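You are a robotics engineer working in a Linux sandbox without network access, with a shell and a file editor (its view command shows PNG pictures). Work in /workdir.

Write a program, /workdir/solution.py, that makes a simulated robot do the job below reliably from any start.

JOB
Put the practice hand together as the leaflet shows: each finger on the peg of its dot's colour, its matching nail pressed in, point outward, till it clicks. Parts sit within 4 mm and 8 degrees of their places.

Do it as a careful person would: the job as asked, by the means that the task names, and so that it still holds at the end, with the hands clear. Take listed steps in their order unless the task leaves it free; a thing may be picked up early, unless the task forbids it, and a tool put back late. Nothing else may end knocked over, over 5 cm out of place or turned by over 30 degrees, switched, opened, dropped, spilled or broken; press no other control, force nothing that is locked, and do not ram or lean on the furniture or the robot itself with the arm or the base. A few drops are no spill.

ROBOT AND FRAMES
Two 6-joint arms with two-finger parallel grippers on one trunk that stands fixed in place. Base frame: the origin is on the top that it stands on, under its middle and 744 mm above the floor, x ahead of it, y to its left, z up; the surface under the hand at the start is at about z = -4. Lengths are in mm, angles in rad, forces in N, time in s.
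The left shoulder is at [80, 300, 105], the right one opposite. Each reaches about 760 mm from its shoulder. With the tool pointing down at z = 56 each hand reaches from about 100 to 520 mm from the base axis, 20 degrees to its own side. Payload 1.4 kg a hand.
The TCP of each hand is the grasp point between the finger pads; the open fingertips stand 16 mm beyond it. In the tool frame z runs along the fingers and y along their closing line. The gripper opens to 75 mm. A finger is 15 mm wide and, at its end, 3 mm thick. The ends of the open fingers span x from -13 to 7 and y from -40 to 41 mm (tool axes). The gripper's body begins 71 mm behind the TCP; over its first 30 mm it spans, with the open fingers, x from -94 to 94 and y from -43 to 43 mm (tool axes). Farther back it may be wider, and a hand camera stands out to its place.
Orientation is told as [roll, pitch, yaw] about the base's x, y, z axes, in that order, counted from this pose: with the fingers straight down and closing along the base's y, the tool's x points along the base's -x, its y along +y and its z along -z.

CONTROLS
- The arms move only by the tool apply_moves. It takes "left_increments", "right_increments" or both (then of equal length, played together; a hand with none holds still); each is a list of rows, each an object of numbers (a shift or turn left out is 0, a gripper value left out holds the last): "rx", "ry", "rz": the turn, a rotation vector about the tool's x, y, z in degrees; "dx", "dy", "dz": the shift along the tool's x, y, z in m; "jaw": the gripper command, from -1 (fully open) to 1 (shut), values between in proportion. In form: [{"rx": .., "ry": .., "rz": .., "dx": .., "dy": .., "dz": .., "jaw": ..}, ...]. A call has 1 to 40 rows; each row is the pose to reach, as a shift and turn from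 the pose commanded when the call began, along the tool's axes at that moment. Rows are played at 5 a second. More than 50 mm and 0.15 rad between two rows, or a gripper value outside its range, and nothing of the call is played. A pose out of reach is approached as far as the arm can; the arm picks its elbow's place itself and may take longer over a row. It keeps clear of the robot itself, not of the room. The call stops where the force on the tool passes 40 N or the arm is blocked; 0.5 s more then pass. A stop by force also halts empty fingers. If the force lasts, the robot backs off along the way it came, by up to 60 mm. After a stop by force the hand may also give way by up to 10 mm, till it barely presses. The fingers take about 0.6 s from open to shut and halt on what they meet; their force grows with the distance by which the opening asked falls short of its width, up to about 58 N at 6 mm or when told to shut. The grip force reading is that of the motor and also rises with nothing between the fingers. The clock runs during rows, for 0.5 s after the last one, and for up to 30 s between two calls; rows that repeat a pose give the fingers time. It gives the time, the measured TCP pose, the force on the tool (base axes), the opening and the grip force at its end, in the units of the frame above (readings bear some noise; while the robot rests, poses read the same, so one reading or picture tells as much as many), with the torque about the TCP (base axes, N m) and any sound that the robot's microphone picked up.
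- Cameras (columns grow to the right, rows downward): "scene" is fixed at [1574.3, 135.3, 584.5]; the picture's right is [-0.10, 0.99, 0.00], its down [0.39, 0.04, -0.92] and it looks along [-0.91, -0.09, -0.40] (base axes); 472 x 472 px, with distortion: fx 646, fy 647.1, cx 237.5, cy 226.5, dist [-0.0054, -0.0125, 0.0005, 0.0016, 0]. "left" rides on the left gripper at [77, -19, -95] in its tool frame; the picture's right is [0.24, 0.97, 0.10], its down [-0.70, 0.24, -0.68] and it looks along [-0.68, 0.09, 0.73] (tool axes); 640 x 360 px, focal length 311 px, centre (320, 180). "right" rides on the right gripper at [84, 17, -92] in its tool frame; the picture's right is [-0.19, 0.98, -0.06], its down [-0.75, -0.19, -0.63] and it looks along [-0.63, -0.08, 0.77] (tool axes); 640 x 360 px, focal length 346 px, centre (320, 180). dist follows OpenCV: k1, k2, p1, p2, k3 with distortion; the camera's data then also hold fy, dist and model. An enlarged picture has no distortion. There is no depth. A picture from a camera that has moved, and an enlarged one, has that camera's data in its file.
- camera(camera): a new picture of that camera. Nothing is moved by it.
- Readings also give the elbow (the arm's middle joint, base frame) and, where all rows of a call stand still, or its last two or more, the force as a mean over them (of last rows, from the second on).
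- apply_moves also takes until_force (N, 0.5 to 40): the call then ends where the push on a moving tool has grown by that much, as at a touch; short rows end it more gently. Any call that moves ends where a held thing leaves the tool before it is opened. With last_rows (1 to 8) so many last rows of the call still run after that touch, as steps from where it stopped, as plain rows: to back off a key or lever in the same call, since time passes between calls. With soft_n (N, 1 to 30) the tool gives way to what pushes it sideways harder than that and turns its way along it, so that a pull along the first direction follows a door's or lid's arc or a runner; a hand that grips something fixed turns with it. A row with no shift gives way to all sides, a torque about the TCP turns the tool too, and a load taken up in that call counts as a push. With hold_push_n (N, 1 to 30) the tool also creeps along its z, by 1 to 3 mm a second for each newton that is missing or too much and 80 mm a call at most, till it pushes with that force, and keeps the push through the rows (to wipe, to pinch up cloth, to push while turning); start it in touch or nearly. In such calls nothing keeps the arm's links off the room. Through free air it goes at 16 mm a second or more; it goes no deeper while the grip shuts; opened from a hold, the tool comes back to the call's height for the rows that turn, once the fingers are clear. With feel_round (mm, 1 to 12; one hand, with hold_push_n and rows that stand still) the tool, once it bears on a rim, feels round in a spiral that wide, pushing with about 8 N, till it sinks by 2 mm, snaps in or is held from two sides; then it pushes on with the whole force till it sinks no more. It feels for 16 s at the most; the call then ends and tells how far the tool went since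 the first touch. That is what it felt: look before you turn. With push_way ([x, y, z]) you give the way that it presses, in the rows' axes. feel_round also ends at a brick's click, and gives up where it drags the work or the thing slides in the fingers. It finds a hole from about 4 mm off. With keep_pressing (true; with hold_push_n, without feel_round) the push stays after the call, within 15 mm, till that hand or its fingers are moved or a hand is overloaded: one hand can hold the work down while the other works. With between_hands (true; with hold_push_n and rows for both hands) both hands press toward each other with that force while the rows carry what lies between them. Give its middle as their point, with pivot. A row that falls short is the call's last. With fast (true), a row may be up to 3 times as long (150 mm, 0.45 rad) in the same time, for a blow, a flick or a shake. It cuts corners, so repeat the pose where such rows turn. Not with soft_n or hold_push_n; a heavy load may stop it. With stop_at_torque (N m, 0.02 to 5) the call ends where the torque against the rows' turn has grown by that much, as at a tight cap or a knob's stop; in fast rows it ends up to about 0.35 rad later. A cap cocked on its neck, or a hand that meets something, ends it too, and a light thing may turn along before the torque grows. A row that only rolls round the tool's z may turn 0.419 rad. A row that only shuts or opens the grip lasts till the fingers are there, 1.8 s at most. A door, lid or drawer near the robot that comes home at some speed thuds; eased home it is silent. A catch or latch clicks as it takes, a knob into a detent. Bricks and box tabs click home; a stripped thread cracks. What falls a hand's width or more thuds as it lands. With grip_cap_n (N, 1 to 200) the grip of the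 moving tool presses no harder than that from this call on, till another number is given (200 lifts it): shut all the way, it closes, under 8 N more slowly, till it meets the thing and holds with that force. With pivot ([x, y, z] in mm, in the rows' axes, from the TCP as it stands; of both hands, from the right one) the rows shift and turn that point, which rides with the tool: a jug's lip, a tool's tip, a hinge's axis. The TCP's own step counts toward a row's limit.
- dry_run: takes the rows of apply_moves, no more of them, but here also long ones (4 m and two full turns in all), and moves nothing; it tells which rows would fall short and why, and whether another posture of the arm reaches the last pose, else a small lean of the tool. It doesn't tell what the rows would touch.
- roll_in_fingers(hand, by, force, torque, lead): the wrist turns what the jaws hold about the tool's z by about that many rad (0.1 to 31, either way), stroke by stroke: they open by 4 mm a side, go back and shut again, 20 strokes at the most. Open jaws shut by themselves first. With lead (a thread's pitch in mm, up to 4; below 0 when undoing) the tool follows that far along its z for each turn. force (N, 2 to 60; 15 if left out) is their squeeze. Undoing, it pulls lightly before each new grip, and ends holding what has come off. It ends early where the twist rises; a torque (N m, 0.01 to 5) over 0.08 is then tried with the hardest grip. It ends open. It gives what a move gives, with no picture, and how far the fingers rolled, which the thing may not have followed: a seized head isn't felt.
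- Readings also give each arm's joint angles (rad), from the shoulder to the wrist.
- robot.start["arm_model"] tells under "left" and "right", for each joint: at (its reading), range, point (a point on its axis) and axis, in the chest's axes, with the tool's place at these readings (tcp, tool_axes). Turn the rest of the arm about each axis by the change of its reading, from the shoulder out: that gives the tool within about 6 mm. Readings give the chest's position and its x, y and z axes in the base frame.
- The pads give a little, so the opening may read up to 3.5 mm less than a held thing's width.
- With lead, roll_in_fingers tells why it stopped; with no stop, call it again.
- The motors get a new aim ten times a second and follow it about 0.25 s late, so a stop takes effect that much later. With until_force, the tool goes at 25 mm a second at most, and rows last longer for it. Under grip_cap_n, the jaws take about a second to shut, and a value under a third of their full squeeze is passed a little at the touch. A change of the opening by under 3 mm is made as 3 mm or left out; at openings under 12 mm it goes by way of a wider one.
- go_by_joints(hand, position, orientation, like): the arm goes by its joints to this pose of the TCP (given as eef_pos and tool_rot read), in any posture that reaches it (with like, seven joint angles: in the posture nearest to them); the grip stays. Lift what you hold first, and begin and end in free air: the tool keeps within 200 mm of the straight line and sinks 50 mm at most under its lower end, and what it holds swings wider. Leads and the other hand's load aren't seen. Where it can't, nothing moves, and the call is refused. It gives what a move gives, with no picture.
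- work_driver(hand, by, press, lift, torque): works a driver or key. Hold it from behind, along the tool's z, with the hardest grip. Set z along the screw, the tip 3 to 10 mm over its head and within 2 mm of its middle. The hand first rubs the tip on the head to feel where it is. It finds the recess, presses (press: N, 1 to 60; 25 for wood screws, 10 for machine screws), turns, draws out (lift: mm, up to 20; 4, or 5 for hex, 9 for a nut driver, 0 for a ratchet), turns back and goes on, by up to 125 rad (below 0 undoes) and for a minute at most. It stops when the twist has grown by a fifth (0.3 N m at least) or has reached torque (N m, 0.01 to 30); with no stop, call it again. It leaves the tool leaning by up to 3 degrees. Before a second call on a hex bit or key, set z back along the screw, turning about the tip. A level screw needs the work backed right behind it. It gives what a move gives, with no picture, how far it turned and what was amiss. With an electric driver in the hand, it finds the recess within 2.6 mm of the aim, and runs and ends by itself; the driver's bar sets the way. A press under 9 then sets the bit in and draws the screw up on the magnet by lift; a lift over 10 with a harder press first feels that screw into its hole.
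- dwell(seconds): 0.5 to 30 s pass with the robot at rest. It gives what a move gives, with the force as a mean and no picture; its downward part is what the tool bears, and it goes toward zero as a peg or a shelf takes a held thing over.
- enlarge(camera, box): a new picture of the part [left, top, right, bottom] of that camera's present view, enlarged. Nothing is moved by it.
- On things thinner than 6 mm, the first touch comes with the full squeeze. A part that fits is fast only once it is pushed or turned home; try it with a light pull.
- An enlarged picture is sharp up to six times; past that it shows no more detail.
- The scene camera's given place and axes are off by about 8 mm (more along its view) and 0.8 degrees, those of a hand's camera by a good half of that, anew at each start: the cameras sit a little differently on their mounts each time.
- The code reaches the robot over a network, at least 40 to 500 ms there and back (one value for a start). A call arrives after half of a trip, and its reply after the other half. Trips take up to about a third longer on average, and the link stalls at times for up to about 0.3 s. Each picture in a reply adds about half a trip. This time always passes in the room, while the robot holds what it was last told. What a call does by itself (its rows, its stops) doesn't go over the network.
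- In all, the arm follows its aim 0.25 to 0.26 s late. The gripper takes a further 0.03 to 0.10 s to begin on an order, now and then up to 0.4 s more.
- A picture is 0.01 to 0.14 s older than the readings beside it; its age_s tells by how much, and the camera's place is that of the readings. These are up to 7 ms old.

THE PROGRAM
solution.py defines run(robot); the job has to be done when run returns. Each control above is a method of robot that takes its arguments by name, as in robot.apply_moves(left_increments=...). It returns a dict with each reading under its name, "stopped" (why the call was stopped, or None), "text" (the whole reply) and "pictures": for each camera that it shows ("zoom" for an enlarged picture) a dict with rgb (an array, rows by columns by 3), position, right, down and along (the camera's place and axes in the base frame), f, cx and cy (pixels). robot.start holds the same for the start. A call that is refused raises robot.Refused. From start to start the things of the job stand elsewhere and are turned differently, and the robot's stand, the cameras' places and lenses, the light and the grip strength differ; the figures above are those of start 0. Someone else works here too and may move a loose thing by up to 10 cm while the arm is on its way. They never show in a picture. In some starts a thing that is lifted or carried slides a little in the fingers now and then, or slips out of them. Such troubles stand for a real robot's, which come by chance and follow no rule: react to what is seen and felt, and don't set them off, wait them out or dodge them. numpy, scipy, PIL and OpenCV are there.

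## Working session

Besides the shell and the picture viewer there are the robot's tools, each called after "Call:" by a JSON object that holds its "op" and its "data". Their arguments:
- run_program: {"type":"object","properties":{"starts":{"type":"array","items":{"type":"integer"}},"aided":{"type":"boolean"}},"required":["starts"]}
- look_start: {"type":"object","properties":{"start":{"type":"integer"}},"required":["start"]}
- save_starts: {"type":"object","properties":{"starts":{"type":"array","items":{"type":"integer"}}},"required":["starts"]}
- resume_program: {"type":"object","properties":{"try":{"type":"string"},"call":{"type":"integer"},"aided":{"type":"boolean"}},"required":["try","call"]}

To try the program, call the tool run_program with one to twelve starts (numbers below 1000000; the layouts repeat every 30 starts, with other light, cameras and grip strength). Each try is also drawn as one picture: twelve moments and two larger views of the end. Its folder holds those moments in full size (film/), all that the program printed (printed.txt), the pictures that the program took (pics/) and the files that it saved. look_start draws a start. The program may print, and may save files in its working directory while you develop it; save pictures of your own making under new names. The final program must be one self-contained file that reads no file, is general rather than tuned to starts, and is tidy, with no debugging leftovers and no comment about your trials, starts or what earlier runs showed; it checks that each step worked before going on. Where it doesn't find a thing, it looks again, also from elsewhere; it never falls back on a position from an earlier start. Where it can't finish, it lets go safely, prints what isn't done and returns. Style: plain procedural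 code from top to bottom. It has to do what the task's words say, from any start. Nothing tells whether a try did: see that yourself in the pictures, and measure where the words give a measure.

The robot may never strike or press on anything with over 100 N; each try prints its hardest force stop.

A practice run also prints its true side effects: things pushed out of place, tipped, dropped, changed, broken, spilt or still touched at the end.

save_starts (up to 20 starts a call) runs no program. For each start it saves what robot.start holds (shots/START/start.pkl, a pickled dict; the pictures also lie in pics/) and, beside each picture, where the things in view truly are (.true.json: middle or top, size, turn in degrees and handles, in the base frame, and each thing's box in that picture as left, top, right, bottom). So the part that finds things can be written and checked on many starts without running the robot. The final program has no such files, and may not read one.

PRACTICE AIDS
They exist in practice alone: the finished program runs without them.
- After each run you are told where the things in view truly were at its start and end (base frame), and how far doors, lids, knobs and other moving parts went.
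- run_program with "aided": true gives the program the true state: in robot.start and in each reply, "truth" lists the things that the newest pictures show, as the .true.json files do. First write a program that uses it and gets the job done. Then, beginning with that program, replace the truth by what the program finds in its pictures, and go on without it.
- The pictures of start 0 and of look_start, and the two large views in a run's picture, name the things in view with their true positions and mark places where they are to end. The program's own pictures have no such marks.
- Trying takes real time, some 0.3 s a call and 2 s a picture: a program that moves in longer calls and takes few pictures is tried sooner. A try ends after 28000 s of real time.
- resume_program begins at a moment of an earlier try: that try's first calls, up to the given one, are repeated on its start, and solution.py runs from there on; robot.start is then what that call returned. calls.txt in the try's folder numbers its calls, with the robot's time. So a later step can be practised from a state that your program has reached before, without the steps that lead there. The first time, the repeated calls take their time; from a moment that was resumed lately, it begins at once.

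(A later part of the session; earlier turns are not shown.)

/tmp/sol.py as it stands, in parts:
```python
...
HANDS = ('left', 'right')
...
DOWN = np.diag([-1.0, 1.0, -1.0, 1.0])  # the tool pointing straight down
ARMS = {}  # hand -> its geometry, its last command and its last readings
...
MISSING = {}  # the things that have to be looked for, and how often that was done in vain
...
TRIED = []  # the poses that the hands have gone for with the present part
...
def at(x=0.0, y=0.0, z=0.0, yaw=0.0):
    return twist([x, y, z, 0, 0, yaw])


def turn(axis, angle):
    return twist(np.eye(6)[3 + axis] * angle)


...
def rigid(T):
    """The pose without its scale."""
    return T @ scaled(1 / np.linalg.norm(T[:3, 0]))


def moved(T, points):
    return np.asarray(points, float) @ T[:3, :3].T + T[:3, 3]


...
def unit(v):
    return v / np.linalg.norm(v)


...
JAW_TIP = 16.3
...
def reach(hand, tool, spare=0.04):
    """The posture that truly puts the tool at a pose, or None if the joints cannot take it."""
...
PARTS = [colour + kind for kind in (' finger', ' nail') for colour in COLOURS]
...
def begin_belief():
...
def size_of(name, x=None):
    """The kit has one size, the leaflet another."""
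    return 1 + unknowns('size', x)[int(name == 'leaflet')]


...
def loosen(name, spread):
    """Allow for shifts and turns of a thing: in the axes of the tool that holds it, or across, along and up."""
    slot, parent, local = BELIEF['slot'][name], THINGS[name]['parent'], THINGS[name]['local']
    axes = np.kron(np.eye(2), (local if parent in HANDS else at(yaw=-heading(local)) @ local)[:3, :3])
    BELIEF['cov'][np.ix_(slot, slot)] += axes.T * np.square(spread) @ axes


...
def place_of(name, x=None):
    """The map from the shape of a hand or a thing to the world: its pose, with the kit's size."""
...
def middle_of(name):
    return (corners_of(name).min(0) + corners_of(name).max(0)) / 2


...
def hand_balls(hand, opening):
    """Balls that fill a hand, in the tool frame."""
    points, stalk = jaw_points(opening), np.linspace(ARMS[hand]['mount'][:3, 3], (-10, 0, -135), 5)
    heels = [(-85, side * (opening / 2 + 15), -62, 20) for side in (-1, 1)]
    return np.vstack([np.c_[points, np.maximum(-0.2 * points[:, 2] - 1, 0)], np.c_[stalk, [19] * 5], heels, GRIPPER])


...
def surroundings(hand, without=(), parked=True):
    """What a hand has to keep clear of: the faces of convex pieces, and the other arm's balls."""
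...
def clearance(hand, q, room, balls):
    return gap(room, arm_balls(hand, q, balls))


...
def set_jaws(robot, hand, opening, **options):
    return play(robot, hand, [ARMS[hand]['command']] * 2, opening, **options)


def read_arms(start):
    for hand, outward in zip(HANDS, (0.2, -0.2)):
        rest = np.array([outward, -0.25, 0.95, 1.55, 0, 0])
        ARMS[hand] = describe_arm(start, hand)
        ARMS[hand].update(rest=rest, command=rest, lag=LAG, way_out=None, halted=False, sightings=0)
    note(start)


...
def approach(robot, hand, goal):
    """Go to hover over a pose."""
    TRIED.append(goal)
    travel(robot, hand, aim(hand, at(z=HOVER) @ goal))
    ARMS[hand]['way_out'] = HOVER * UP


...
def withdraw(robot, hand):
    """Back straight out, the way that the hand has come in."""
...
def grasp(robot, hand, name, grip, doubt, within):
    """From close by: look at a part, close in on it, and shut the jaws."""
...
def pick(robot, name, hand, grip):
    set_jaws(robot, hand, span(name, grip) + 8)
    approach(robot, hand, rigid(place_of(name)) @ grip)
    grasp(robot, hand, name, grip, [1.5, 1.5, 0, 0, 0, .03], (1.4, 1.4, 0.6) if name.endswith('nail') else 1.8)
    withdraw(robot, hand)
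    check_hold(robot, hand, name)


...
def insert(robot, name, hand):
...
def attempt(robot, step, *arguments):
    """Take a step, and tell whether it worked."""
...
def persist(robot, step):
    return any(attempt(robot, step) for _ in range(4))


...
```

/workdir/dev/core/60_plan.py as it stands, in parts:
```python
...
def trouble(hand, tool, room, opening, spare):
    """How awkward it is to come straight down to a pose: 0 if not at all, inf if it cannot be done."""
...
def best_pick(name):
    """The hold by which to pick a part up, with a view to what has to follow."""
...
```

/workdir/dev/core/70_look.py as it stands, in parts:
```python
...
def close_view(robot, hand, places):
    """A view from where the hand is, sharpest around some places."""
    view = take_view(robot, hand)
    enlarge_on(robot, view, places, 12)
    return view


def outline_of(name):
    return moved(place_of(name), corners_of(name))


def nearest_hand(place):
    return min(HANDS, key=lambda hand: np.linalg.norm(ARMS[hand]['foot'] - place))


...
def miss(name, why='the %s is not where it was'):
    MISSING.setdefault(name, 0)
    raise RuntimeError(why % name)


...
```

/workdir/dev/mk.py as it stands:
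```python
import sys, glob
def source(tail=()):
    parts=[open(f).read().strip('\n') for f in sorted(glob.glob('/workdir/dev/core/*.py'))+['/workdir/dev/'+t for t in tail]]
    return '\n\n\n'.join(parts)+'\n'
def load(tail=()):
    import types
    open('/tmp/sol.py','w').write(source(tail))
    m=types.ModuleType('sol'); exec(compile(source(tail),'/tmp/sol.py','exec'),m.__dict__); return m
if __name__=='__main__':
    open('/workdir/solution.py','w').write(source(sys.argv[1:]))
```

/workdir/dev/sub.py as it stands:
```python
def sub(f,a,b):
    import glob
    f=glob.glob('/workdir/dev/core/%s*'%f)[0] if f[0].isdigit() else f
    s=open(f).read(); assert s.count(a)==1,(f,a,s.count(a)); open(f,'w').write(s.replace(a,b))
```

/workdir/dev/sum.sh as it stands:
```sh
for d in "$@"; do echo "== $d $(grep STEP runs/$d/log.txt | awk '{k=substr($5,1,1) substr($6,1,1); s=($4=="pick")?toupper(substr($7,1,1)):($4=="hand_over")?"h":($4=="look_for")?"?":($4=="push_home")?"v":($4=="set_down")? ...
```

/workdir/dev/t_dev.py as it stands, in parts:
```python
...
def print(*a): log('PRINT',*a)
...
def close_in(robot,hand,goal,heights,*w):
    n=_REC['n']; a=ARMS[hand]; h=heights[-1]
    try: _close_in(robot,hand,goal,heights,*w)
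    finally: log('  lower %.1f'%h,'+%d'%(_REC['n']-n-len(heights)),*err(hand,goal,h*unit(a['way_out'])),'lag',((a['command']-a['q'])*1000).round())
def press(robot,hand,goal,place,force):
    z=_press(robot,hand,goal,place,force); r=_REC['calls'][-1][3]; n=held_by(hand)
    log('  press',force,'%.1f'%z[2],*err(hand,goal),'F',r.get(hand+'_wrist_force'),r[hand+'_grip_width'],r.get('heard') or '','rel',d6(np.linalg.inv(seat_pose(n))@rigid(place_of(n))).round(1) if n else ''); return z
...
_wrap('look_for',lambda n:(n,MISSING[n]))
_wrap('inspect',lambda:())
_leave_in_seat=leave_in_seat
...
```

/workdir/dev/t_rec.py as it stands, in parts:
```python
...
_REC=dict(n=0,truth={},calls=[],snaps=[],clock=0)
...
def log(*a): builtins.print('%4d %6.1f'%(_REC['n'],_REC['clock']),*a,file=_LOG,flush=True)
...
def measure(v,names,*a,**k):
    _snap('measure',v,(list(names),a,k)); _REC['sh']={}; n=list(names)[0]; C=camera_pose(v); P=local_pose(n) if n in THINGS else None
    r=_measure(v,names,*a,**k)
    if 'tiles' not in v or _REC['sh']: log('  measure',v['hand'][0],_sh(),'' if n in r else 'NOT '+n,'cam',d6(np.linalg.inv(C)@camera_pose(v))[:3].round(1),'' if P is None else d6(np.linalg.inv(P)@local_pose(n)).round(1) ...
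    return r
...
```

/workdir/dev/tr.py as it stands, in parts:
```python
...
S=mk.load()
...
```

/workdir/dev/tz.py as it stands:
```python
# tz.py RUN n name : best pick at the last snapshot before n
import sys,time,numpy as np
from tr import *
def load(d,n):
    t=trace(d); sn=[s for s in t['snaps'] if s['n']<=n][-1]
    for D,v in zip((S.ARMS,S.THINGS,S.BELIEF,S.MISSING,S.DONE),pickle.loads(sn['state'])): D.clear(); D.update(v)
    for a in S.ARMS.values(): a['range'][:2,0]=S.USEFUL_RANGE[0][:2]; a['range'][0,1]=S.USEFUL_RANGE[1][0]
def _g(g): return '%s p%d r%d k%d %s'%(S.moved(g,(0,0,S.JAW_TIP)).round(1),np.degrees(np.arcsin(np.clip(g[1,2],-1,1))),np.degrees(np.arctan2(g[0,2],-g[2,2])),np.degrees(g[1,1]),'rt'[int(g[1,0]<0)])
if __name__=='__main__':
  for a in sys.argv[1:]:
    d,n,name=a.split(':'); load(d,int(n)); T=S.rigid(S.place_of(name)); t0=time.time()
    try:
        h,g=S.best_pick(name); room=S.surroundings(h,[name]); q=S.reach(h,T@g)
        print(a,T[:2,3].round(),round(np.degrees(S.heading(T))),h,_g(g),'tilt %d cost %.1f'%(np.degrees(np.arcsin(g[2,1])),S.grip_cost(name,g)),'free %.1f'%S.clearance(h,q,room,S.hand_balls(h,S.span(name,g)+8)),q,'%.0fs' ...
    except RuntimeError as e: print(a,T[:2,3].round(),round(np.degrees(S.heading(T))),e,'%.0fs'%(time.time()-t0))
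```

```bash
cd /workdir/dev; python3 - <<'E'
from sub import sub
sub('60', "least = (5 * abs(tool[1, 1]) - 3) if sort == 'finger' else", "least = -1.7 if sort == 'finger' else")
sub('60', '''    """The hold by which to pick a part up, with a view to what has to follow."""''', '''    """The hold by which to pick a part up, with a view to what has to follow, or None."""''')
sub('60', '''    if best is None:
        miss(name, 'no hand can take the %s')
    return best[1:]
''', '''    return best and best[1:]


def rake(name, hand):
    """The pose in which a hand's shut jaws lie over a finger's back, and the way from there toward its arm."""
    x, y, _ = moved(place_of(name), middle_of(name)) - ARMS[hand]['foot']
    out, room = at(*ARMS[hand]['foot'][:2], 20 * size_of(name), np.arctan2(y, x)), surroundings(hand, PARTS)
    way = -60 * out[:3, 0]
    for lean, roll in itertools.product(np.arange(LEAN0, 1.25, 0.05), (-np.pi / 2, np.pi / 2)):
        tool = out @ at(np.hypot(x, y) + BEYOND) @ turn(1, -lean) @ DOWN @ at(z=-JAW_TIP, yaw=roll)
        if all(trouble(hand, at(*shift) @ tool, room, 0, 8) < 5 for shift in (-way / 12, way)):
            return tool, way
    return miss(name, 'no hand can reach the %s')
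''')
sub('60', "HOVER = 40", "LEAN0, BEYOND, RAKE_N = 0.5, 12, 3\nHOVER = 40")
sub('80', '''def set_down(robot''', '''def draw_near(robot, name):
    """Slide a finger that no hand can take toward the nearer arm."""
    hand = nearest_hand(place_of(name)[:3, 3])
    set_jaws(robot, hand, 40)
    approach(robot, hand, rake(name, hand)[0])
    loosen(name, NUDGED)
    if not measure(close_view(robot, hand, outline_of(name)), [name], least=0.6):
        miss(name)
    goal, way = rake(name, hand)
    MISSING.setdefault(name, 0)
    set_jaws(robot, hand, 0)
    close_in(robot, hand, goal, (24, 12, 5, 1))
    for shift in np.linspace(0 * way, way, 7):
        press(robot, hand, at(*shift) @ goal, moved(goal, (0, 0, JAW_TIP)) + shift, RAKE_N)
    withdraw(robot, hand)


def set_down(robot''')
sub('80', "grasp(robot, hand, name, grip, [1.5, 1.5, 0, 0, 0, .03], (1.4", "grasp(robot, hand, name, grip, NUDGED, (1.4")
sub('80', "ON_PEG = {", "NUDGED = [1.5, 1.5, 0, 0, 0, .03]  # and how far one on the table may have shifted\nON_PEG = {")
sub('90', '''    if hand not in HANDS:
        return pick(robot, name, *best_pick(name))
''', '''    if hand not in HANDS:
        hold = best_pick(name)
        if hold is None and name.endswith('nail'):
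            miss(name, 'no hand can take the %s')
        return pick(robot, name, *hold) if hold else draw_near(robot, name)
''')
E
sed -i "s/^_wrap('inspect'/_wrap('draw_near',lambda n:(n,))\n_wrap('inspect'/" t_dev.py; sed -i 's/($4=="insert")?"i"/($4=="draw_near")?"d":($4=="insert")?"i"/' sum.sh
cat > t_rake.py <<'E'
def _run(robot):
    global LEAN0, BEYOND, RAKE_N
    begin_belief(); read_arms(robot.start); persist(robot, raise_arms); persist(robot, survey)
    rng=np.random.default_rng(int(abs(robot.start['left_eef_pos'][0]*1000+robot.start['right_eef_pos'][2]*10)))
    def where(n):
        T=place_of(n); m=moved(T,middle_of(n)); v=(m-ARMS[nearest_hand(m)]['foot'])[:2]; T=rigid(T)
        return round(np.linalg.norm(v)), round(np.degrees(np.arccos(unit(v)@T[:2,1]))), round(T[2,2],1)
    count=dict.fromkeys(PARTS,0)
    while _REC['n']<480:
        names=[n for n in ('purple finger','teal finger','yellow finger','red finger','blue finger') if n not in MISSING and where(n)[0]>490 and count[n]<6]
        if not names: break
        name=names[0]; count[name]+=1; LEAN0,BEYOND,RAKE_N=.65,[5,12,18][rng.integers(3)],[2,4][rng.integers(2)]
        a=where(name); TRIED.clear(); ok=attempt(robot,draw_near,name)
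        for _ in range(3):
            if name in MISSING: attempt(robot,look_for,name)
        b=where(name); log('TRIAL',BEYOND,RAKE_N,'gain',a[0]-b[0],ok,name not in MISSING,name,a,b)
    persist(robot,stand_back)
E
python3 mk.py t_rec.py t_dev.py t_rake.py; cat > /tmp/r3.py <<'E'
import sys; sys.path.insert(0,'/workdir/dev')
from tz import *
for n in (102,140):
  load('025_start180',n)
  for name in ('teal finger','purple finger'):
    T,w=S.rake(name,'right'); print(name,S.best_pick(name) is not None,np.degrees(np.arccos(-T[2,2])),S.reach('right',T))
E
python3 /tmp/r3.py
```

```text
teal finger False 60.160568488736466 [ 0.36  1.22  0.54  0.27 -0.06  1.48]
purple finger False 40.107045659157635 [ 0.23  1.08  0.55  0.76 -0.05  1.46]
teal finger False 65.8901464400447 [ 0.42  1.3   0.48  0.16 -0.07  1.48]
purple finger False 42.97183463481175 [ 0.23  1.05  0.64  0.65 -0.05  1.45]
```

Call:
{"op": "run_program", "data": {"starts": [0,30,90,180,3,153,27,57], "aided": true}}

```text
start 0: the program ran to its end; ended at 517 s after 483 calls; force stops 0; side effects: none; picture: runs/027_start0/film.png
truly, at the start (base frame, mm): practice hand board middle [409.0, 93.0, 21.0], turned 30.0 degrees; practice thumb middle [602.0, -81.0, 5.0], turned 118.0 degrees; practice index finger middle [396.0, -149.0, 5.0], turned 17.0 degrees; practice middle finger middle [763.0, -98.0, 5.0], turned 114.0 degrees; practice ring finger middle [588.0, -211.0, 5.0], turned -71.0 degrees; practice little finger middle [715.0, -202.0, 5.0], turned 18.0 degrees; red false nail middle [174.0, -19.0, 13.0], turned 173.0 degrees; yellow false nail middle [165.0, -87.0, 13.0], turned 173.0 degrees; teal false nail middle [182.0, 48.0, 13.0], turned 173.0 degrees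; blue false nail middle [126.0, -48.0, 13.0], turned 173.0 degrees; purple false nail middle [134.0, 20.0, 13.0], turned 173.0 degrees; leaflet middle [444.0, -374.0, 123.0], turned 175.0 degrees; nail holder middle [151.0, -21.0, 4.0], turned 173.0 degrees
truly, at the end (base frame, mm): practice hand board middle [409.0, 93.0, 21.0], turned 30.0 degrees; practice thumb middle [492.0, -128.0, 5.0], turned 120.0 degrees; practice index finger middle [396.0, -149.0, 5.0], turned 17.0 degrees; practice middle finger middle [493.0, -186.0, 5.0], turned 115.0 degrees; practice ring finger middle [588.0, -211.0, 5.0], turned -71.0 degrees; practice little finger middle [655.0, -213.0, 5.0], turned 19.0 degrees; red false nail middle [174.0, -19.0, 13.0], turned 173.0 degrees; yellow false nail middle [165.0, -87.0, 13.0], turned 173.0 degrees; teal false nail middle [182.0, 48.0, 13.0], turned 173.0 degrees; blue false nail middle [126.0, -48.0, 13.0], turned 173.0 degrees; purple false nail middle [134.0, 20.0, 13.0], turned 173.0 degrees; leaflet middle [444.0, -374.0, 123.0], turned 175.0 degrees
0 done 483 calls 553 s

start 30: the program ran to its end; ended at 553 s after 497 calls; force stops 0; side effects: none; picture: runs/027_start30/film.png
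truly, at the start (base frame, mm): practice hand board middle [409.0, 93.0, 21.0], turned 30.0 degrees; practice thumb middle [602.0, -81.0, 5.0], turned 118.0 degrees; practice index finger middle [396.0, -149.0, 5.0], turned 17.0 degrees; practice middle finger middle [763.0, -98.0, 5.0], turned 114.0 degrees; practice ring finger middle [588.0, -211.0, 5.0], turned -71.0 degrees; practice little finger middle [715.0, -202.0, 5.0], turned 18.0 degrees; red false nail middle [174.0, -19.0, 13.0], turned 173.0 degrees; yellow false nail middle [165.0, -87.0, 13.0], turned 173.0 degrees; teal false nail middle [182.0, 48.0, 13.0], turned 173.0 degrees; blue false nail middle [126.0, -48.0, 13.0], turned 173.0 degrees; purple false nail middle [134.0, 20.0, 13.0], turned 173.0 degrees; leaflet middle [444.0, -374.0, 123.0], turned 175.0 degrees; nail holder middle [151.0, -21.0, 4.0], turned 173.0 degrees
truly, at the end (base frame, mm): practice hand board middle [409.0, 93.0, 21.0], turned 30.0 degrees; practice thumb middle [502.0, -127.0, 5.0], turned 116.0 degrees; practice index finger middle [396.0, -149.0, 5.0], turned 17.0 degrees; practice middle finger middle [506.0, -191.0, 5.0], turned 127.0 degrees; practice ring finger middle [555.0, -218.0, 5.0], turned -73.0 degrees; practice little finger middle [607.0, -221.0, 5.0], turned 17.0 degrees; red false nail middle [174.0, -19.0, 13.0], turned 173.0 degrees; yellow false nail middle [165.0, -87.0, 13.0], turned 173.0 degrees; teal false nail middle [182.0, 48.0, 13.0], turned 173.0 degrees; blue false nail middle [126.0, -48.0, 13.0], turned 173.0 degrees; purple false nail middle [134.0, 20.0, 13.0], turned 173.0 degrees; leaflet middle [444.0, -374.0, 123.0], turned 175.0 degrees
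0 done 497 calls 593 s

start 90: the program ran to its end; ended at 613 s after 493 calls; force stops 0; side effects: none; picture: runs/027_start90/film.png
truly, at the start (base frame, mm): practice hand board middle [409.0, 93.0, 21.0], turned 30.0 degrees; practice thumb middle [602.0, -81.0, 5.0], turned 118.0 degrees; practice index finger middle [396.0, -149.0, 5.0], turned 17.0 degrees; practice middle finger middle [763.0, -98.0, 5.0], turned 114.0 degrees; practice ring finger middle [588.0, -211.0, 5.0], turned -71.0 degrees; practice little finger middle [715.0, -202.0, 5.0], turned 18.0 degrees; red false nail middle [174.0, -19.0, 13.0], turned 173.0 degrees; yellow false nail middle [165.0, -87.0, 13.0], turned 173.0 degrees; teal false nail middle [182.0, 48.0, 13.0], turned 173.0 degrees; blue false nail middle [126.0, -48.0, 13.0], turned 173.0 degrees; purple false nail middle [134.0, 20.0, 13.0], turned 173.0 degrees; leaflet middle [444.0, -374.0, 123.0], turned 175.0 degrees; nail holder middle [151.0, -21.0, 4.0], turned 173.0 degrees
truly, at the end (base frame, mm): practice hand board middle [409.0, 93.0, 21.0], turned 30.0 degrees; practice thumb middle [504.0, -123.0, 5.0], turned 116.0 degrees; practice index finger middle [396.0, -149.0, 5.0], turned 17.0 degrees; practice middle finger middle [506.0, -182.0, 5.0], turned 114.0 degrees; practice ring finger middle [553.0, -219.0, 5.0], turned -74.0 degrees; practice little finger middle [604.0, -223.0, 5.0], turned 15.0 degrees; red false nail middle [174.0, -19.0, 13.0], turned 173.0 degrees; yellow false nail middle [165.0, -87.0, 13.0], turned 173.0 degrees; teal false nail middle [182.0, 48.0, 13.0], turned 173.0 degrees; blue false nail middle [126.0, -48.0, 13.0], turned 173.0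 degrees; purple false nail middle [134.0, 20.0, 13.0], turned 173.0 degrees; leaflet middle [444.0, -374.0, 123.0], turned 175.0 degrees
0 done 493 calls 619 s

start 180: the program ran to its end; ended at 623 s after 439 calls; force stops 0; side effects: none; picture: runs/027_start180/film.png
truly, at the start (base frame, mm): practice hand board middle [409.0, 93.0, 21.0], turned 30.0 degrees; practice thumb middle [602.0, -81.0, 5.0], turned 118.0 degrees; practice index finger middle [396.0, -149.0, 5.0], turned 17.0 degrees; practice middle finger middle [763.0, -98.0, 5.0], turned 114.0 degrees; practice ring finger middle [588.0, -211.0, 5.0], turned -71.0 degrees; practice little finger middle [715.0, -202.0, 5.0], turned 18.0 degrees; red false nail middle [174.0, -19.0, 13.0], turned 173.0 degrees; yellow false nail middle [165.0, -87.0, 13.0], turned 173.0 degrees; teal false nail middle [182.0, 48.0, 13.0], turned 173.0 degrees; blue false nail middle [126.0, -48.0, 13.0], turned 173.0 degrees; purple false nail middle [134.0, 20.0, 13.0], turned 173.0 degrees; leaflet middle [444.0, -374.0, 123.0], turned 175.0 degrees; nail holder middle [151.0, -21.0, 4.0], turned 173.0 degrees
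truly, at the end (base frame, mm): practice hand board middle [409.0, 93.0, 21.0], turned 30.0 degrees; practice thumb middle [495.0, -129.0, 5.0], turned 117.0 degrees; practice index finger middle [396.0, -149.0, 5.0], turned 17.0 degrees; practice middle finger middle [524.0, -177.0, 5.0], turned 113.0 degrees; practice ring finger middle [545.0, -218.0, 5.0], turned -77.0 degrees; practice little finger middle [597.0, -224.0, 5.0], turned 13.0 degrees; red false nail middle [174.0, -19.0, 13.0], turned 173.0 degrees; yellow false nail middle [165.0, -87.0, 13.0], turned 173.0 degrees; teal false nail middle [182.0, 48.0, 13.0], turned 173.0 degrees; blue false nail middle [126.0, -48.0, 13.0], turned 173.0 degrees; purple false nail middle [134.0, 20.0, 13.0], turned 173.0 degrees; leaflet middle [444.0, -374.0, 123.0], turned 175.0 degrees
0 done 439 calls 609 s

start 3: the program ran to its end; ended at 376 s after 380 calls; force stops 0; side effects: none; picture: runs/027_start3/film.png
truly, at the start (base frame, mm): practice hand board middle [375.0, -111.0, 22.0], turned -13.0 degrees; practice thumb middle [552.0, -222.0, 7.0], turned 123.0 degrees; practice index finger middle [518.0, 117.0, 7.0], turned 27.0 degrees; practice middle finger middle [510.0, 3.0, 7.0], turned 73.0 degrees; practice ring finger middle [587.0, -119.0, 7.0], turned 57.0 degrees; practice little finger middle [677.0, -226.0, 7.0], turned -176.0 degrees; red false nail middle [183.0, -77.0, 14.0], turned -168.0 degrees; yellow false nail middle [197.0, -144.0, 14.0], turned -168.0 degrees; teal false nail middle [169.0, -9.0, 14.0], turned -168.0 degrees; blue false nail middle [146.0, -120.0, 14.0], turned -168.0 degrees; purple false nail middle [132.0, -52.0, 14.0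], turned -168.0 degrees; leaflet middle [424.0, -371.0, 121.0], turned 173.0 degrees; nail holder middle [162.0, -86.0, 6.0], turned -168.0 degrees
truly, at the end (base frame, mm): practice hand board middle [375.0, -111.0, 22.0], turned -13.0 degrees; practice thumb middle [552.0, -222.0, 7.0], turned 123.0 degrees; practice index finger middle [518.0, 117.0, 7.0], turned 27.0 degrees; practice middle finger middle [463.0, 32.0, 7.0], turned 73.0 degrees; practice ring finger middle [508.0, -156.0, 7.0], turned 50.0 degrees; practice little finger middle [617.0, -235.0, 7.0], turned -176.0 degrees; red false nail middle [183.0, -77.0, 14.0], turned -168.0 degrees; yellow false nail middle [197.0, -144.0, 14.0], turned -168.0 degrees; teal false nail middle [169.0, -9.0, 14.0], turned -168.0 degrees; blue false nail middle [146.0, -120.0, 14.0], turned -168.0 degrees; purple false nail middle [132.0, -52.0, 14.0], turned -168.0 degrees; leaflet middle [424.0, -371.0, 121.0], turned 173.0 degrees
0 done 380 calls 447 s

start 153: the program ran to its end; ended at 557 s after 472 calls; force stops 0; side effects: none; picture: runs/027_start153/film.png
truly, at the start (base frame, mm): practice hand board middle [375.0, -111.0, 22.0], turned -13.0 degrees; practice thumb middle [552.0, -222.0, 7.0], turned 123.0 degrees; practice index finger middle [518.0, 117.0, 7.0], turned 27.0 degrees; practice middle finger middle [510.0, 3.0, 7.0], turned 73.0 degrees; practice ring finger middle [587.0, -119.0, 7.0], turned 57.0 degrees; practice little finger middle [677.0, -226.0, 7.0], turned -176.0 degrees; red false nail middle [183.0, -77.0, 14.0], turned -168.0 degrees; yellow false nail middle [197.0, -144.0, 14.0], turned -168.0 degrees; teal false nail middle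 [169.0, -9.0, 14.0], turned -168.0 degrees; blue false nail middle [146.0, -120.0, 14.0], turned -168.0 degrees; purple false nail middle [132.0, -52.0, 14.0], turned -168.0 degrees; leaflet middle [424.0, -371.0, 121.0], turned 173.0 degrees; nail holder middle [162.0, -86.0, 6.0], turned -168.0 degrees
truly, at the end (base frame, mm): practice hand board middle [372.0, -110.0, 22.0], turned -14.0 degrees; practice thumb middle [552.0, -222.0, 7.0], turned 123.0 degrees; practice index finger middle [518.0, 117.0, 7.0], turned 27.0 degrees; practice middle finger middle [463.0, 31.0, 7.0], turned 73.0 degrees; practice ring finger middle [514.0, -120.0, 7.0], turned 76.0 degrees; practice little finger middle [677.0, -226.0, 7.0], turned -176.0 degrees; red false nail middle [183.0, -77.0, 14.0], turned -168.0 degrees; yellow false nail middle [197.0, -144.0, 14.0], turned -168.0 degrees; teal false nail middle [169.0, -9.0, 14.0], turned -168.0 degrees; blue false nail middle [146.0, -120.0, 14.0], turned -168.0 degrees; purple false nail middle [132.0, -52.0, 14.0], turned -168.0 degrees; leaflet middle [424.0, -371.0, 121.0], turned 173.0 degrees
0 done 472 calls 594 s

start 27: the program ran to its end; ended at 650 s after 465 calls; force stops 0; side effects: none; picture: runs/027_start27/film.png
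truly, at the start (base frame, mm): practice hand board middle [384.0, -129.0, 19.0], turned 180.0 degrees; practice thumb middle [402.0, 69.0, 3.0], turned -4.0 degrees; practice index finger middle [602.0, -96.0, 3.0], turned 152.0 degrees; practice middle finger middle [684.0, -50.0, 3.0], turned 52.0 degrees; practice ring finger middle [649.0, -197.0, 3.0], turned -100.0 degrees; practice little finger middle [536.0, 180.0, 3.0], turned 28.0 degrees; red false nail middle [227.0, 28.0, 11.0], turned 171.0 degrees; yellow false nail middle [216.0, -41.0, 11.0], turned 171.0 degrees; teal false nail middle [238.0, 97.0, 11.0], turned 171.0 degrees; blue false nail middle [177.0, 1.0, 11.0], turned 171.0 degrees; purple false nail middle [188.0, 70.0, 11.0], turned 171.0 degrees; leaflet middle [362.0, -384.0, 123.0], turned 174.0 degrees; nail holder middle [204.0, 27.0, 2.0], turned 171.0 degrees
truly, at the end (base frame, mm): practice hand board middle [383.0, -129.0, 19.0], turned 180.0 degrees; practice thumb middle [402.0, 69.0, 3.0], turned -4.0 degrees; practice index finger middle [505.0, -165.0, 3.0], turned -159.0 degrees; practice middle finger middle [509.0, -127.0, 3.0], turned 21.0 degrees; practice ring finger middle [542.0, -221.0, 3.0], turned -100.0 degrees; practice little finger middle [536.0, 180.0, 3.0], turned 28.0 degrees; red false nail middle [227.0, 28.0, 11.0], turned 171.0 degrees; yellow false nail middle [216.0, -41.0, 11.0], turned 171.0 degrees; teal false nail middle [238.0, 97.0, 11.0], turned 171.0 degrees; blue false nail middle [177.0, 1.0, 11.0], turned 171.0 degrees; purple false nail middle [188.0, 70.0, 11.0], turned 171.0 degrees; leaflet middle [362.0, -384.0, 123.0], turned 174.0 degrees
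0 done 465 calls 641 s

start 57: the program ran to its end; ended at 586 s after 489 calls; force stops 0; side effects: none; picture: runs/027_start57/film.png
truly, at the start (base frame, mm): practice hand board middle [384.0, -129.0, 19.0], turned 180.0 degrees; practice thumb middle [402.0, 69.0, 3.0], turned -4.0 degrees; practice index finger middle [602.0, -96.0, 3.0], turned 152.0 degrees; practice middle finger middle [684.0, -50.0, 3.0], turned 52.0 degrees; practice ring finger middle [649.0, -197.0, 3.0], turned -100.0 degrees; practice little finger middle [536.0, 180.0, 3.0], turned 28.0 degrees; leaflet middle [362.0, -384.0, 123.0], turned 174.0 degrees; nail holder middle [204.0, 27.0, 2.0], turned 171.0 degrees
truly, at the end (base frame, mm): practice hand board middle [441.0, -123.0, 19.0], turned -178.0 degrees; practice thumb middle [402.0, 69.0, 3.0], turned -4.0 degrees; practice index finger middle [551.0, -159.0, 3.0], turned -178.0 degrees; practice middle finger middle [562.0, -110.0, 3.0], turned 19.0 degrees; practice ring finger middle [601.0, -211.0, 3.0], turned -102.0 degrees; practice little finger middle [480.0, 189.0, 3.0], turned 32.0 degrees; leaflet middle [362.0, -384.0, 123.0], turned 174.0 degrees
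0 done 489 calls 637 s
```

```bash
cd /workdir; for r in 0 30 90 180 3 153 27 57; do echo "$r: $(grep -h 'TRIAL' runs/027_start$r/log.txt | awk '{printf "%s/%s %s%s%s %s%s%s| ", $4,$5,substr($10,1,1),$12,$13,$7,($8=="True"?"":"X"),($17=="1.0)"?"":" up"$17)}')"; grep -E "PRINT|CRASH" runs/027_start$r/log.txt | awk '{$1=$2=$3="";print}' | sort | uniq -c; done
```

```text
0: 5/4 p(657,100, 58 upnp.float64(1.0))| 12/4 p(599,101, 0X upnp.float64(1.0))| 18/2 p(599,101, 0X upnp.float64(1.0))| 5/2 p(599,101, -1X upnp.float64(1.0))| 18/4 p(600,101, 2X upnp.float64(1.0))| 12/2 p(598,101, -1X upnp.float64(1.0))| 5/4 t(729,172, 58 upnp.float64(1.0))| 18/4 t(671,171, 56 upnp.float64(1.0))| 12/4 t(615,171, 58 upnp.float64(1.0))| 18/4 t(557,171, 58 upnp.float64(1.0))| 18/2 t(499,170, 54 upnp.float64(1.0))| 18/4 r(582,174, 59 upnp.float64(1.0))| 18/4 r(523,172, 62 upnp.float64(1.0))| 5/4 b(533,9, 0X upnp.float64(1.0))| 5/2 b(533,9, 0X upnp.float64(1.0))| 5/4 b(533,9, 0X upnp.float64(1.0))| 18/2 b(533,9, 0X upnp.float64(1.0))| 
      4    no hand can reach the blue finger
      5    no hand can reach the purple finger
30: 5/4 p(657,100, 59 upnp.float64(1.0))| 5/4 p(598,101, -1X upnp.float64(1.0))| 5/2 p(599,101, -3X upnp.float64(1.0))| 18/2 p(602,101, 53 upnp.float64(1.0))| 5/2 p(549,98, 0X upnp.float64(1.0))| 12/2 p(549,98, 0X upnp.float64(1.0))| 18/4 t(728,172, 59 upnp.float64(1.0))| 5/2 t(669,172, -6 upnp.float64(1.0))| 18/4 t(675,156, 57 upnp.float64(1.0))| 5/4 t(618,156, 53 upnp.float64(1.0))| 5/2 t(565,156, 54 upnp.float64(1.0))| 18/4 t(511,157, 57 upnp.float64(1.0))| 12/4 r(581,175, 56 upnp.float64(1.0))| 5/4 r(525,174, 55 upnp.float64(1.0))| 
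      4    no hand can reach the purple finger
90: 5/2 p(657,100, 60 upnp.float64(1.0))| 18/2 p(597,101, 52 upnp.float64(1.0))| 18/4 p(545,97, 0X upnp.float64(1.0))| 12/2 p(545,97, 0X upnp.float64(1.0))| 12/4 p(545,98, 0X upnp.float64(1.0))| 5/2 p(545,97, 0X upnp.float64(1.0))| 18/2 t(726,172, 55 upnp.float64(1.0))| 5/4 t(671,172, 53 upnp.float64(1.0))| 12/4 t(618,171, 53 upnp.float64(1.0))| 12/2 t(565,171, 57 upnp.float64(1.0))| 5/2 t(508,171, 52 upnp.float64(1.0))| 5/4 r(579,174, 52 upnp.float64(1.0))| 5/4 r(527,175, 55 upnp.float64(1.0))| 18/4 b(494,6, 0X upnp.float64(1.0))| 18/4 b(494,6, 0X upnp.float64(1.0))| 18/4 b(494,6, 0X upnp.float64(1.0))| 12/2 b(494,6, 0X upnp.float64(1.0))| 
      4    no hand can reach the blue finger
      4    no hand can reach the purple finger
180: 5/4 p(657,100, 59 upnp.float64(1.0))| 5/4 p(598,100, 61 upnp.float64(1.0))| 5/2 p(537,95, -1X upnp.float64(1.0))| 18/2 p(538,95, 1X upnp.float64(1.0))| 5/2 p(537,95, 0X upnp.float64(1.0))| 12/2 p(537,95, 0X upnp.float64(1.0))| 18/4 t(726,172, 54 upnp.float64(1.0))| 5/2 t(672,171, 34 upnp.float64(1.0))| 18/4 t(638,172, 56 upnp.float64(1.0))| 5/4 t(582,172, 53 upnp.float64(1.0))| 5/2 t(529,172, 54 upnp.float64(1.0))| 18/4 r(580,174, 60 upnp.float64(1.0))| 12/4 r(520,174, 57 upnp.float64(1.0))| 
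      4    no hand can reach the purple finger
3: 5/4 p(621,93, 1X upnp.float64(1.0))| 12/4 p(620,93, -1X upnp.float64(1.0))| 18/2 p(621,93, 61 upnp.float64(1.0))| 5/2 p(560,93, 0X upnp.float64(1.0))| 18/4 p(560,93, 0X upnp.float64(1.0))| 12/2 p(560,93, -1X upnp.float64(1.0))| 5/4 t(534,164, 54 upnp.float64(1.0))| 18/4 r(498,156, 0X upnp.float64(1.0))| 12/4 r(498,156, 0X upnp.float64(1.0))| 18/4 r(498,156, 0X upnp.float64(1.0))| 18/2 r(498,156, 0X upnp.float64(1.0))| 18/4 r(498,156, 0X upnp.float64(1.0))| 18/4 r(498,156, 0X upnp.float64(1.0))| 5/4 b(558,128, 55 upnp.float64(1.0))| 5/2 b(503,129, 32 upnp.float64(1.0))| 
      5    no hand can reach the purple finger
      6    no hand can reach the red finger
153: 18/2 p(622,93, 1X upnp.float64(1.0))| 5/2 p(621,93, -1X upnp.float64(1.0))| 18/4 p(622,93, 1X upnp.float64(1.0))| 18/4 p(621,94, 0X upnp.float64(1.0))| 12/4 p(621,93, 0X upnp.float64(1.0))| 18/4 p(621,94, 0X upnp.float64(1.0))| 12/4 t(534,164, 55 upnp.float64(1.0))| 18/2 r(497,156, 0X upnp.float64(1.0))| 12/2 r(497,156, 0X upnp.float64(1.0))| 5/4 r(497,156, 0X upnp.float64(1.0))| 5/2 r(497,156, 0X upnp.float64(1.0))| 18/4 r(497,156, 0X upnp.float64(1.0))| 12/4 r(497,156, 0X upnp.float64(1.0))| 5/2 b(557,128, -60X upnp.float64(1.0))| 5/2 b(617,138, 52 upnp.float64(1.0))| 5/2 b(565,139, 52 upnp.float64(1.0))| 5/4 b(513,139, 16 upnp.float64(1.0))| 18/2 b(497,146, 7 upnp.float64(1.0))| 
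      6    no hand can reach the purple finger
      6    no hand can reach the red finger
      1    the blue finger is not where it was
27: 12/4 t(677,120, 63 upnp.float64(1.0))| 18/2 t(614,115, 54 upnp.float64(1.0))| 5/4 t(560,100, 53 upnp.float64(1.0))| 5/4 t(507,112, 0 upnp.float64(1.0))| 18/4 y(504,64, 34X upnp.float64(1.0))| 18/4 b(603,20, 52 upnp.float64(1.0))| 5/4 b(551,19, 56 upnp.float64(1.0))| 5/2 b(495,19, 0X upnp.float64(1.0))| 5/4 b(495,19, 0X upnp.float64(1.0))| 18/2 b(495,19, 0X upnp.float64(1.0))| 12/4 b(495,19, 0X upnp.float64(1.0))| 
      4    no hand can reach the blue finger
      1    the yellow finger is not where it was
57: 18/2 t(676,121, 56 upnp.float64(1.0))| 18/4 t(620,117, 58 upnp.float64(1.0))| 12/2 t(562,104, 1 upnp.float64(1.0))| 12/2 y(547,79, 22X upnp.float64(1.0))| 18/2 t(548,91, 2 upnp.float64(1.0))| 12/4 t(546,89, 1 upnp.float64(1.0))| 5/2 t(545,88, 1 upnp.float64(1.0))| 5/4 y(518,102, 1X upnp.float64(1.0))| 5/2 y(517,102, -1X upnp.float64(1.0))| 18/4 y(518,102, 1X upnp.float64(1.0))| 5/2 y(517,102, 0X upnp.float64(1.0))| 5/2 p(494,130, 60 upnp.float64(1.0))| 5/2 y(517,102, 0X upnp.float64(1.0))| 12/4 b(602,20, 47 upnp.float64(1.0))| 
      5    no hand can reach the yellow finger
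      1    the yellow finger is not where it was
```

```bash
cd /workdir/dev; grep -E "STEP draw_near purple" ../runs/027_start{153,3,0}/log.txt | head -14 | cut -c1-50 | tr '\n' ' '; cat > /tmp/r3.py <<'E'
import sys; sys.path.insert(0,'/workdir/dev')
from tz import *
import itertools
name,hand='purple finger','right'
for d,n in (('025_start153',343),):
  load(d,n); at,turn=S.at,S.turn
  x, y, _ = S.moved(S.place_of(name), S.middle_of(name)) - S.ARMS[hand]['foot']
  out, room = at(*S.ARMS[hand]['foot'][:2], 20 * S.size_of(name), np.arctan2(y, x)), S.surroundings(hand, S.PARTS)
  for yaw,roll in itertools.product((0,-.3,-.6),(-1.57,1.57,-1,1)):
    o=[]
    for lean in np.arange(.4,1.1,.1):
      tool = out @ at(np.hypot(x, y) + 12,yaw=yaw) @ turn(1, -lean) @ S.DOWN @ at(z=-S.JAW_TIP, yaw=roll); r=[]
      for s in (5,-40,-60):
        q=S.reach(hand,at(*s*out[:3,0])@tool,.06); r.append('-' if q is None else '%d'%S.clearance(hand,q,room,S.hand_balls(hand,0)))
      o.append('%.1f:'%lean+'/'.join(r))
    print(yaw,roll,' '.join(o))
E
python3 /tmp/r3.py
```

```text
../runs/027_start153/log.txt: 136  123.3 STEP draw ../runs/027_start153/log.txt: 151  144.0 STEP draw ../runs/027_start153/log.txt: 164  153.8 STEP draw ../runs/027_start153/log.txt: 177  164.2 STEP draw ../runs/027_start153/log.txt: 191  182.1 STEP draw ../runs/027_start153/log.txt: 205  199.3 STEP draw ../runs/027_start3/log.txt: 102   73.7 STEP draw_n ../runs/027_start3/log.txt: 117   90.8 STEP draw_n ../runs/027_start3/log.txt: 135  109.1 STEP draw_n ../runs/027_start3/log.txt: 166  149.1 STEP draw_n ../runs/027_start3/log.txt: 180  164.8 STEP draw_n ../runs/027_start3/log.txt: 193  173.0 STEP draw_n ../runs/027_start0/log.txt: 103   92.2 STEP draw_n ../runs/027_start0/log.txt: 133  129.0 STEP draw_n 0 -1.57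 0.4:-/17/13 0.5:-/12/9 0.6:16/7/4 0.7:10/2/-1 0.8:5/-2/-6 0.9:0/-8/-12 1.0:-6/-14/-18
0 1.57 0.4:-/0/-3 0.5:-/-3/-6 0.6:1/-7/-10 0.7:-2/-11/-14 0.8:-7/-15/-18 0.9:-11/-19/-23 1.0:-15/-23/-27
0 -1 0.4:-/-/14 0.5:-/11/7 0.6:13/5/1 0.7:6/-1/-5 0.8:0/-8/-11 0.9:-6/-14/-18 1.0:-13/-21/-25
0 1 0.4:-/-/17 0.5:-/16/16 0.6:16/16/14 0.7:15/15/12 0.8:15/11/7 0.9:14/6/3 1.0:9/1/-2
-0.3 -1.57 0.4:-/-/18 0.5:-/18/18 0.6:-/17/17 0.7:17/17/17 0.8:17/17/14 0.9:17/13/10 1.0:17/9/5
-0.3 1.57 0.4:-/10/6 0.5:16/8/4 0.6:14/5/2 0.7:11/3/0 0.8:8/0/-3 0.9:5/-2/-6 1.0:1/-6/-9
-0.3 -1 0.4:-/-/- 0.5:-/16/16 0.6:-/16/16 0.7:15/15/15 0.8:15/15/15 0.9:15/14/11 1.0:14/8/5
-0.3 1 0.4:-/17/17 0.5:-/16/16 0.6:16/16/16 0.7:15/15/15 0.8:15/15/15 0.9:15/15/15 1.0:14/14/13
-0.6 -1.57 0.4:-/-/- 0.5:-/-/18 0.6:-/17/17 0.7:-/17/17 0.8:17/17/17 0.9:17/17/17 1.0:17/17/17
-0.6 1.57 0.4:-/-/- 0.5:-/-/- 0.6:-/-/- 0.7:-/-/- 0.8:-/-/- 0.9:-/-/- 1.0:17/17/13
-0.6 -1 0.4:-/-/- 0.5:-/-/- 0.6:-/-/16 0.7:-/15/15 0.8:-/15/15 0.9:15/15/15 1.0:14/14/14
-0.6 1 0.4:-/17/17 0.5:-/16/16 0.6:16/16/16 0.7:15/15/15 0.8:15/15/15 0.9:15/15/15 1.0:14/14/14
```

```bash
cd /workdir/dev; python3 - <<'E'
from sub import sub
sub('60', "LEAN0, BEYOND, RAKE_N = 0.5, 12, 3\n", "")
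sub('60', '''    for lean, roll in itertools.product(np.arange(LEAN0, 1.25, 0.05), (-np.pi / 2, np.pi / 2)):
        tool = out @ at(np.hypot(x, y) + BEYOND) @ turn(1, -lean) @ DOWN @ at(z=-JAW_TIP, yaw=roll)
''', '''    for yaw, lean, roll in itertools.product((0, -0.3, 0.3), np.arange(0.4, 1.25, 0.05), (-np.pi / 2, np.pi / 2)):
        tool = out @ at(np.hypot(x, y) + 12, yaw=yaw) @ turn(1, -lean) @ DOWN @ at(z=-JAW_TIP, yaw=roll)
''')
sub('80', "+ shift, RAKE_N)", "+ shift, 4)")
sub('60', "askew = tilt + 1.2 * skew + 9 * finger * max(tilt - 0.2, skew - 0.5, 0)", "askew = tilt + 1.2 * skew + 4 * finger * max(tilt - 0.2, 0)")
E
python3 tz.py "024_start123:299:purple finger" "024_start120:404:purple finger" "023_start90:91:teal finger" "025_start153:343:purple finger" "024_start120:125:teal finger" "024_start150:110:teal finger"; python3 mk.py t_rec.py t_dev.py; cat tp.sh
```

```text
024_start123:299:purple finger [ 678. -242.] -176 right [ 0.4  2.4 10.5] p39 r-38 k-28 t tilt 10 cost 6.9 free 0.7 [ 0.26  1.11  0.49  0.99 -0.82 -1.06] 3s
024_start120:404:purple finger [ 703. -186.] 18 right [ -3.1 -35.3  10.5] p-39 r38 k28 r tilt 10 cost 7.8 free 0.6 [ 0.25  1.14  0.45  0.78 -0.64 -0.88] 2s
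023_start90:91:teal finger [ 728. -113.] 114 right [-0.1  6.8  9.3] p-50 r-7 k-14 r tilt 10 cost 8.0 free 1.5 [ 0.25  1.13  0.49  0.58  0.06 -0.24] 1s
export OMP_NUM_THREADS=1; (python3 dev/smoke.py ${A:-$(seq 0 14)} > /tmp/a.txt 2>&1 & sleep 1; python3 dev/smoke.py ${B:-$(seq 15 29)} > /tmp/b.txt 2>&1; wait); cat /tmp/a.txt /tmp/b.txtTraceback (most recent call last):
  File "/workdir/dev/tz.py", line 13, in <module>
    h,g=S.best_pick(name); room=S.surroundings(h,[name]); q=S.reach(h,T@g)
    ^^^
TypeError: cannot unpack non-iterable NoneType object
```

```bash
cd /workdir; cp -r dev/core dev/core_v7; python3 dev/mk.py t_rec.py t_dev.py
```

```text
(no output)
```

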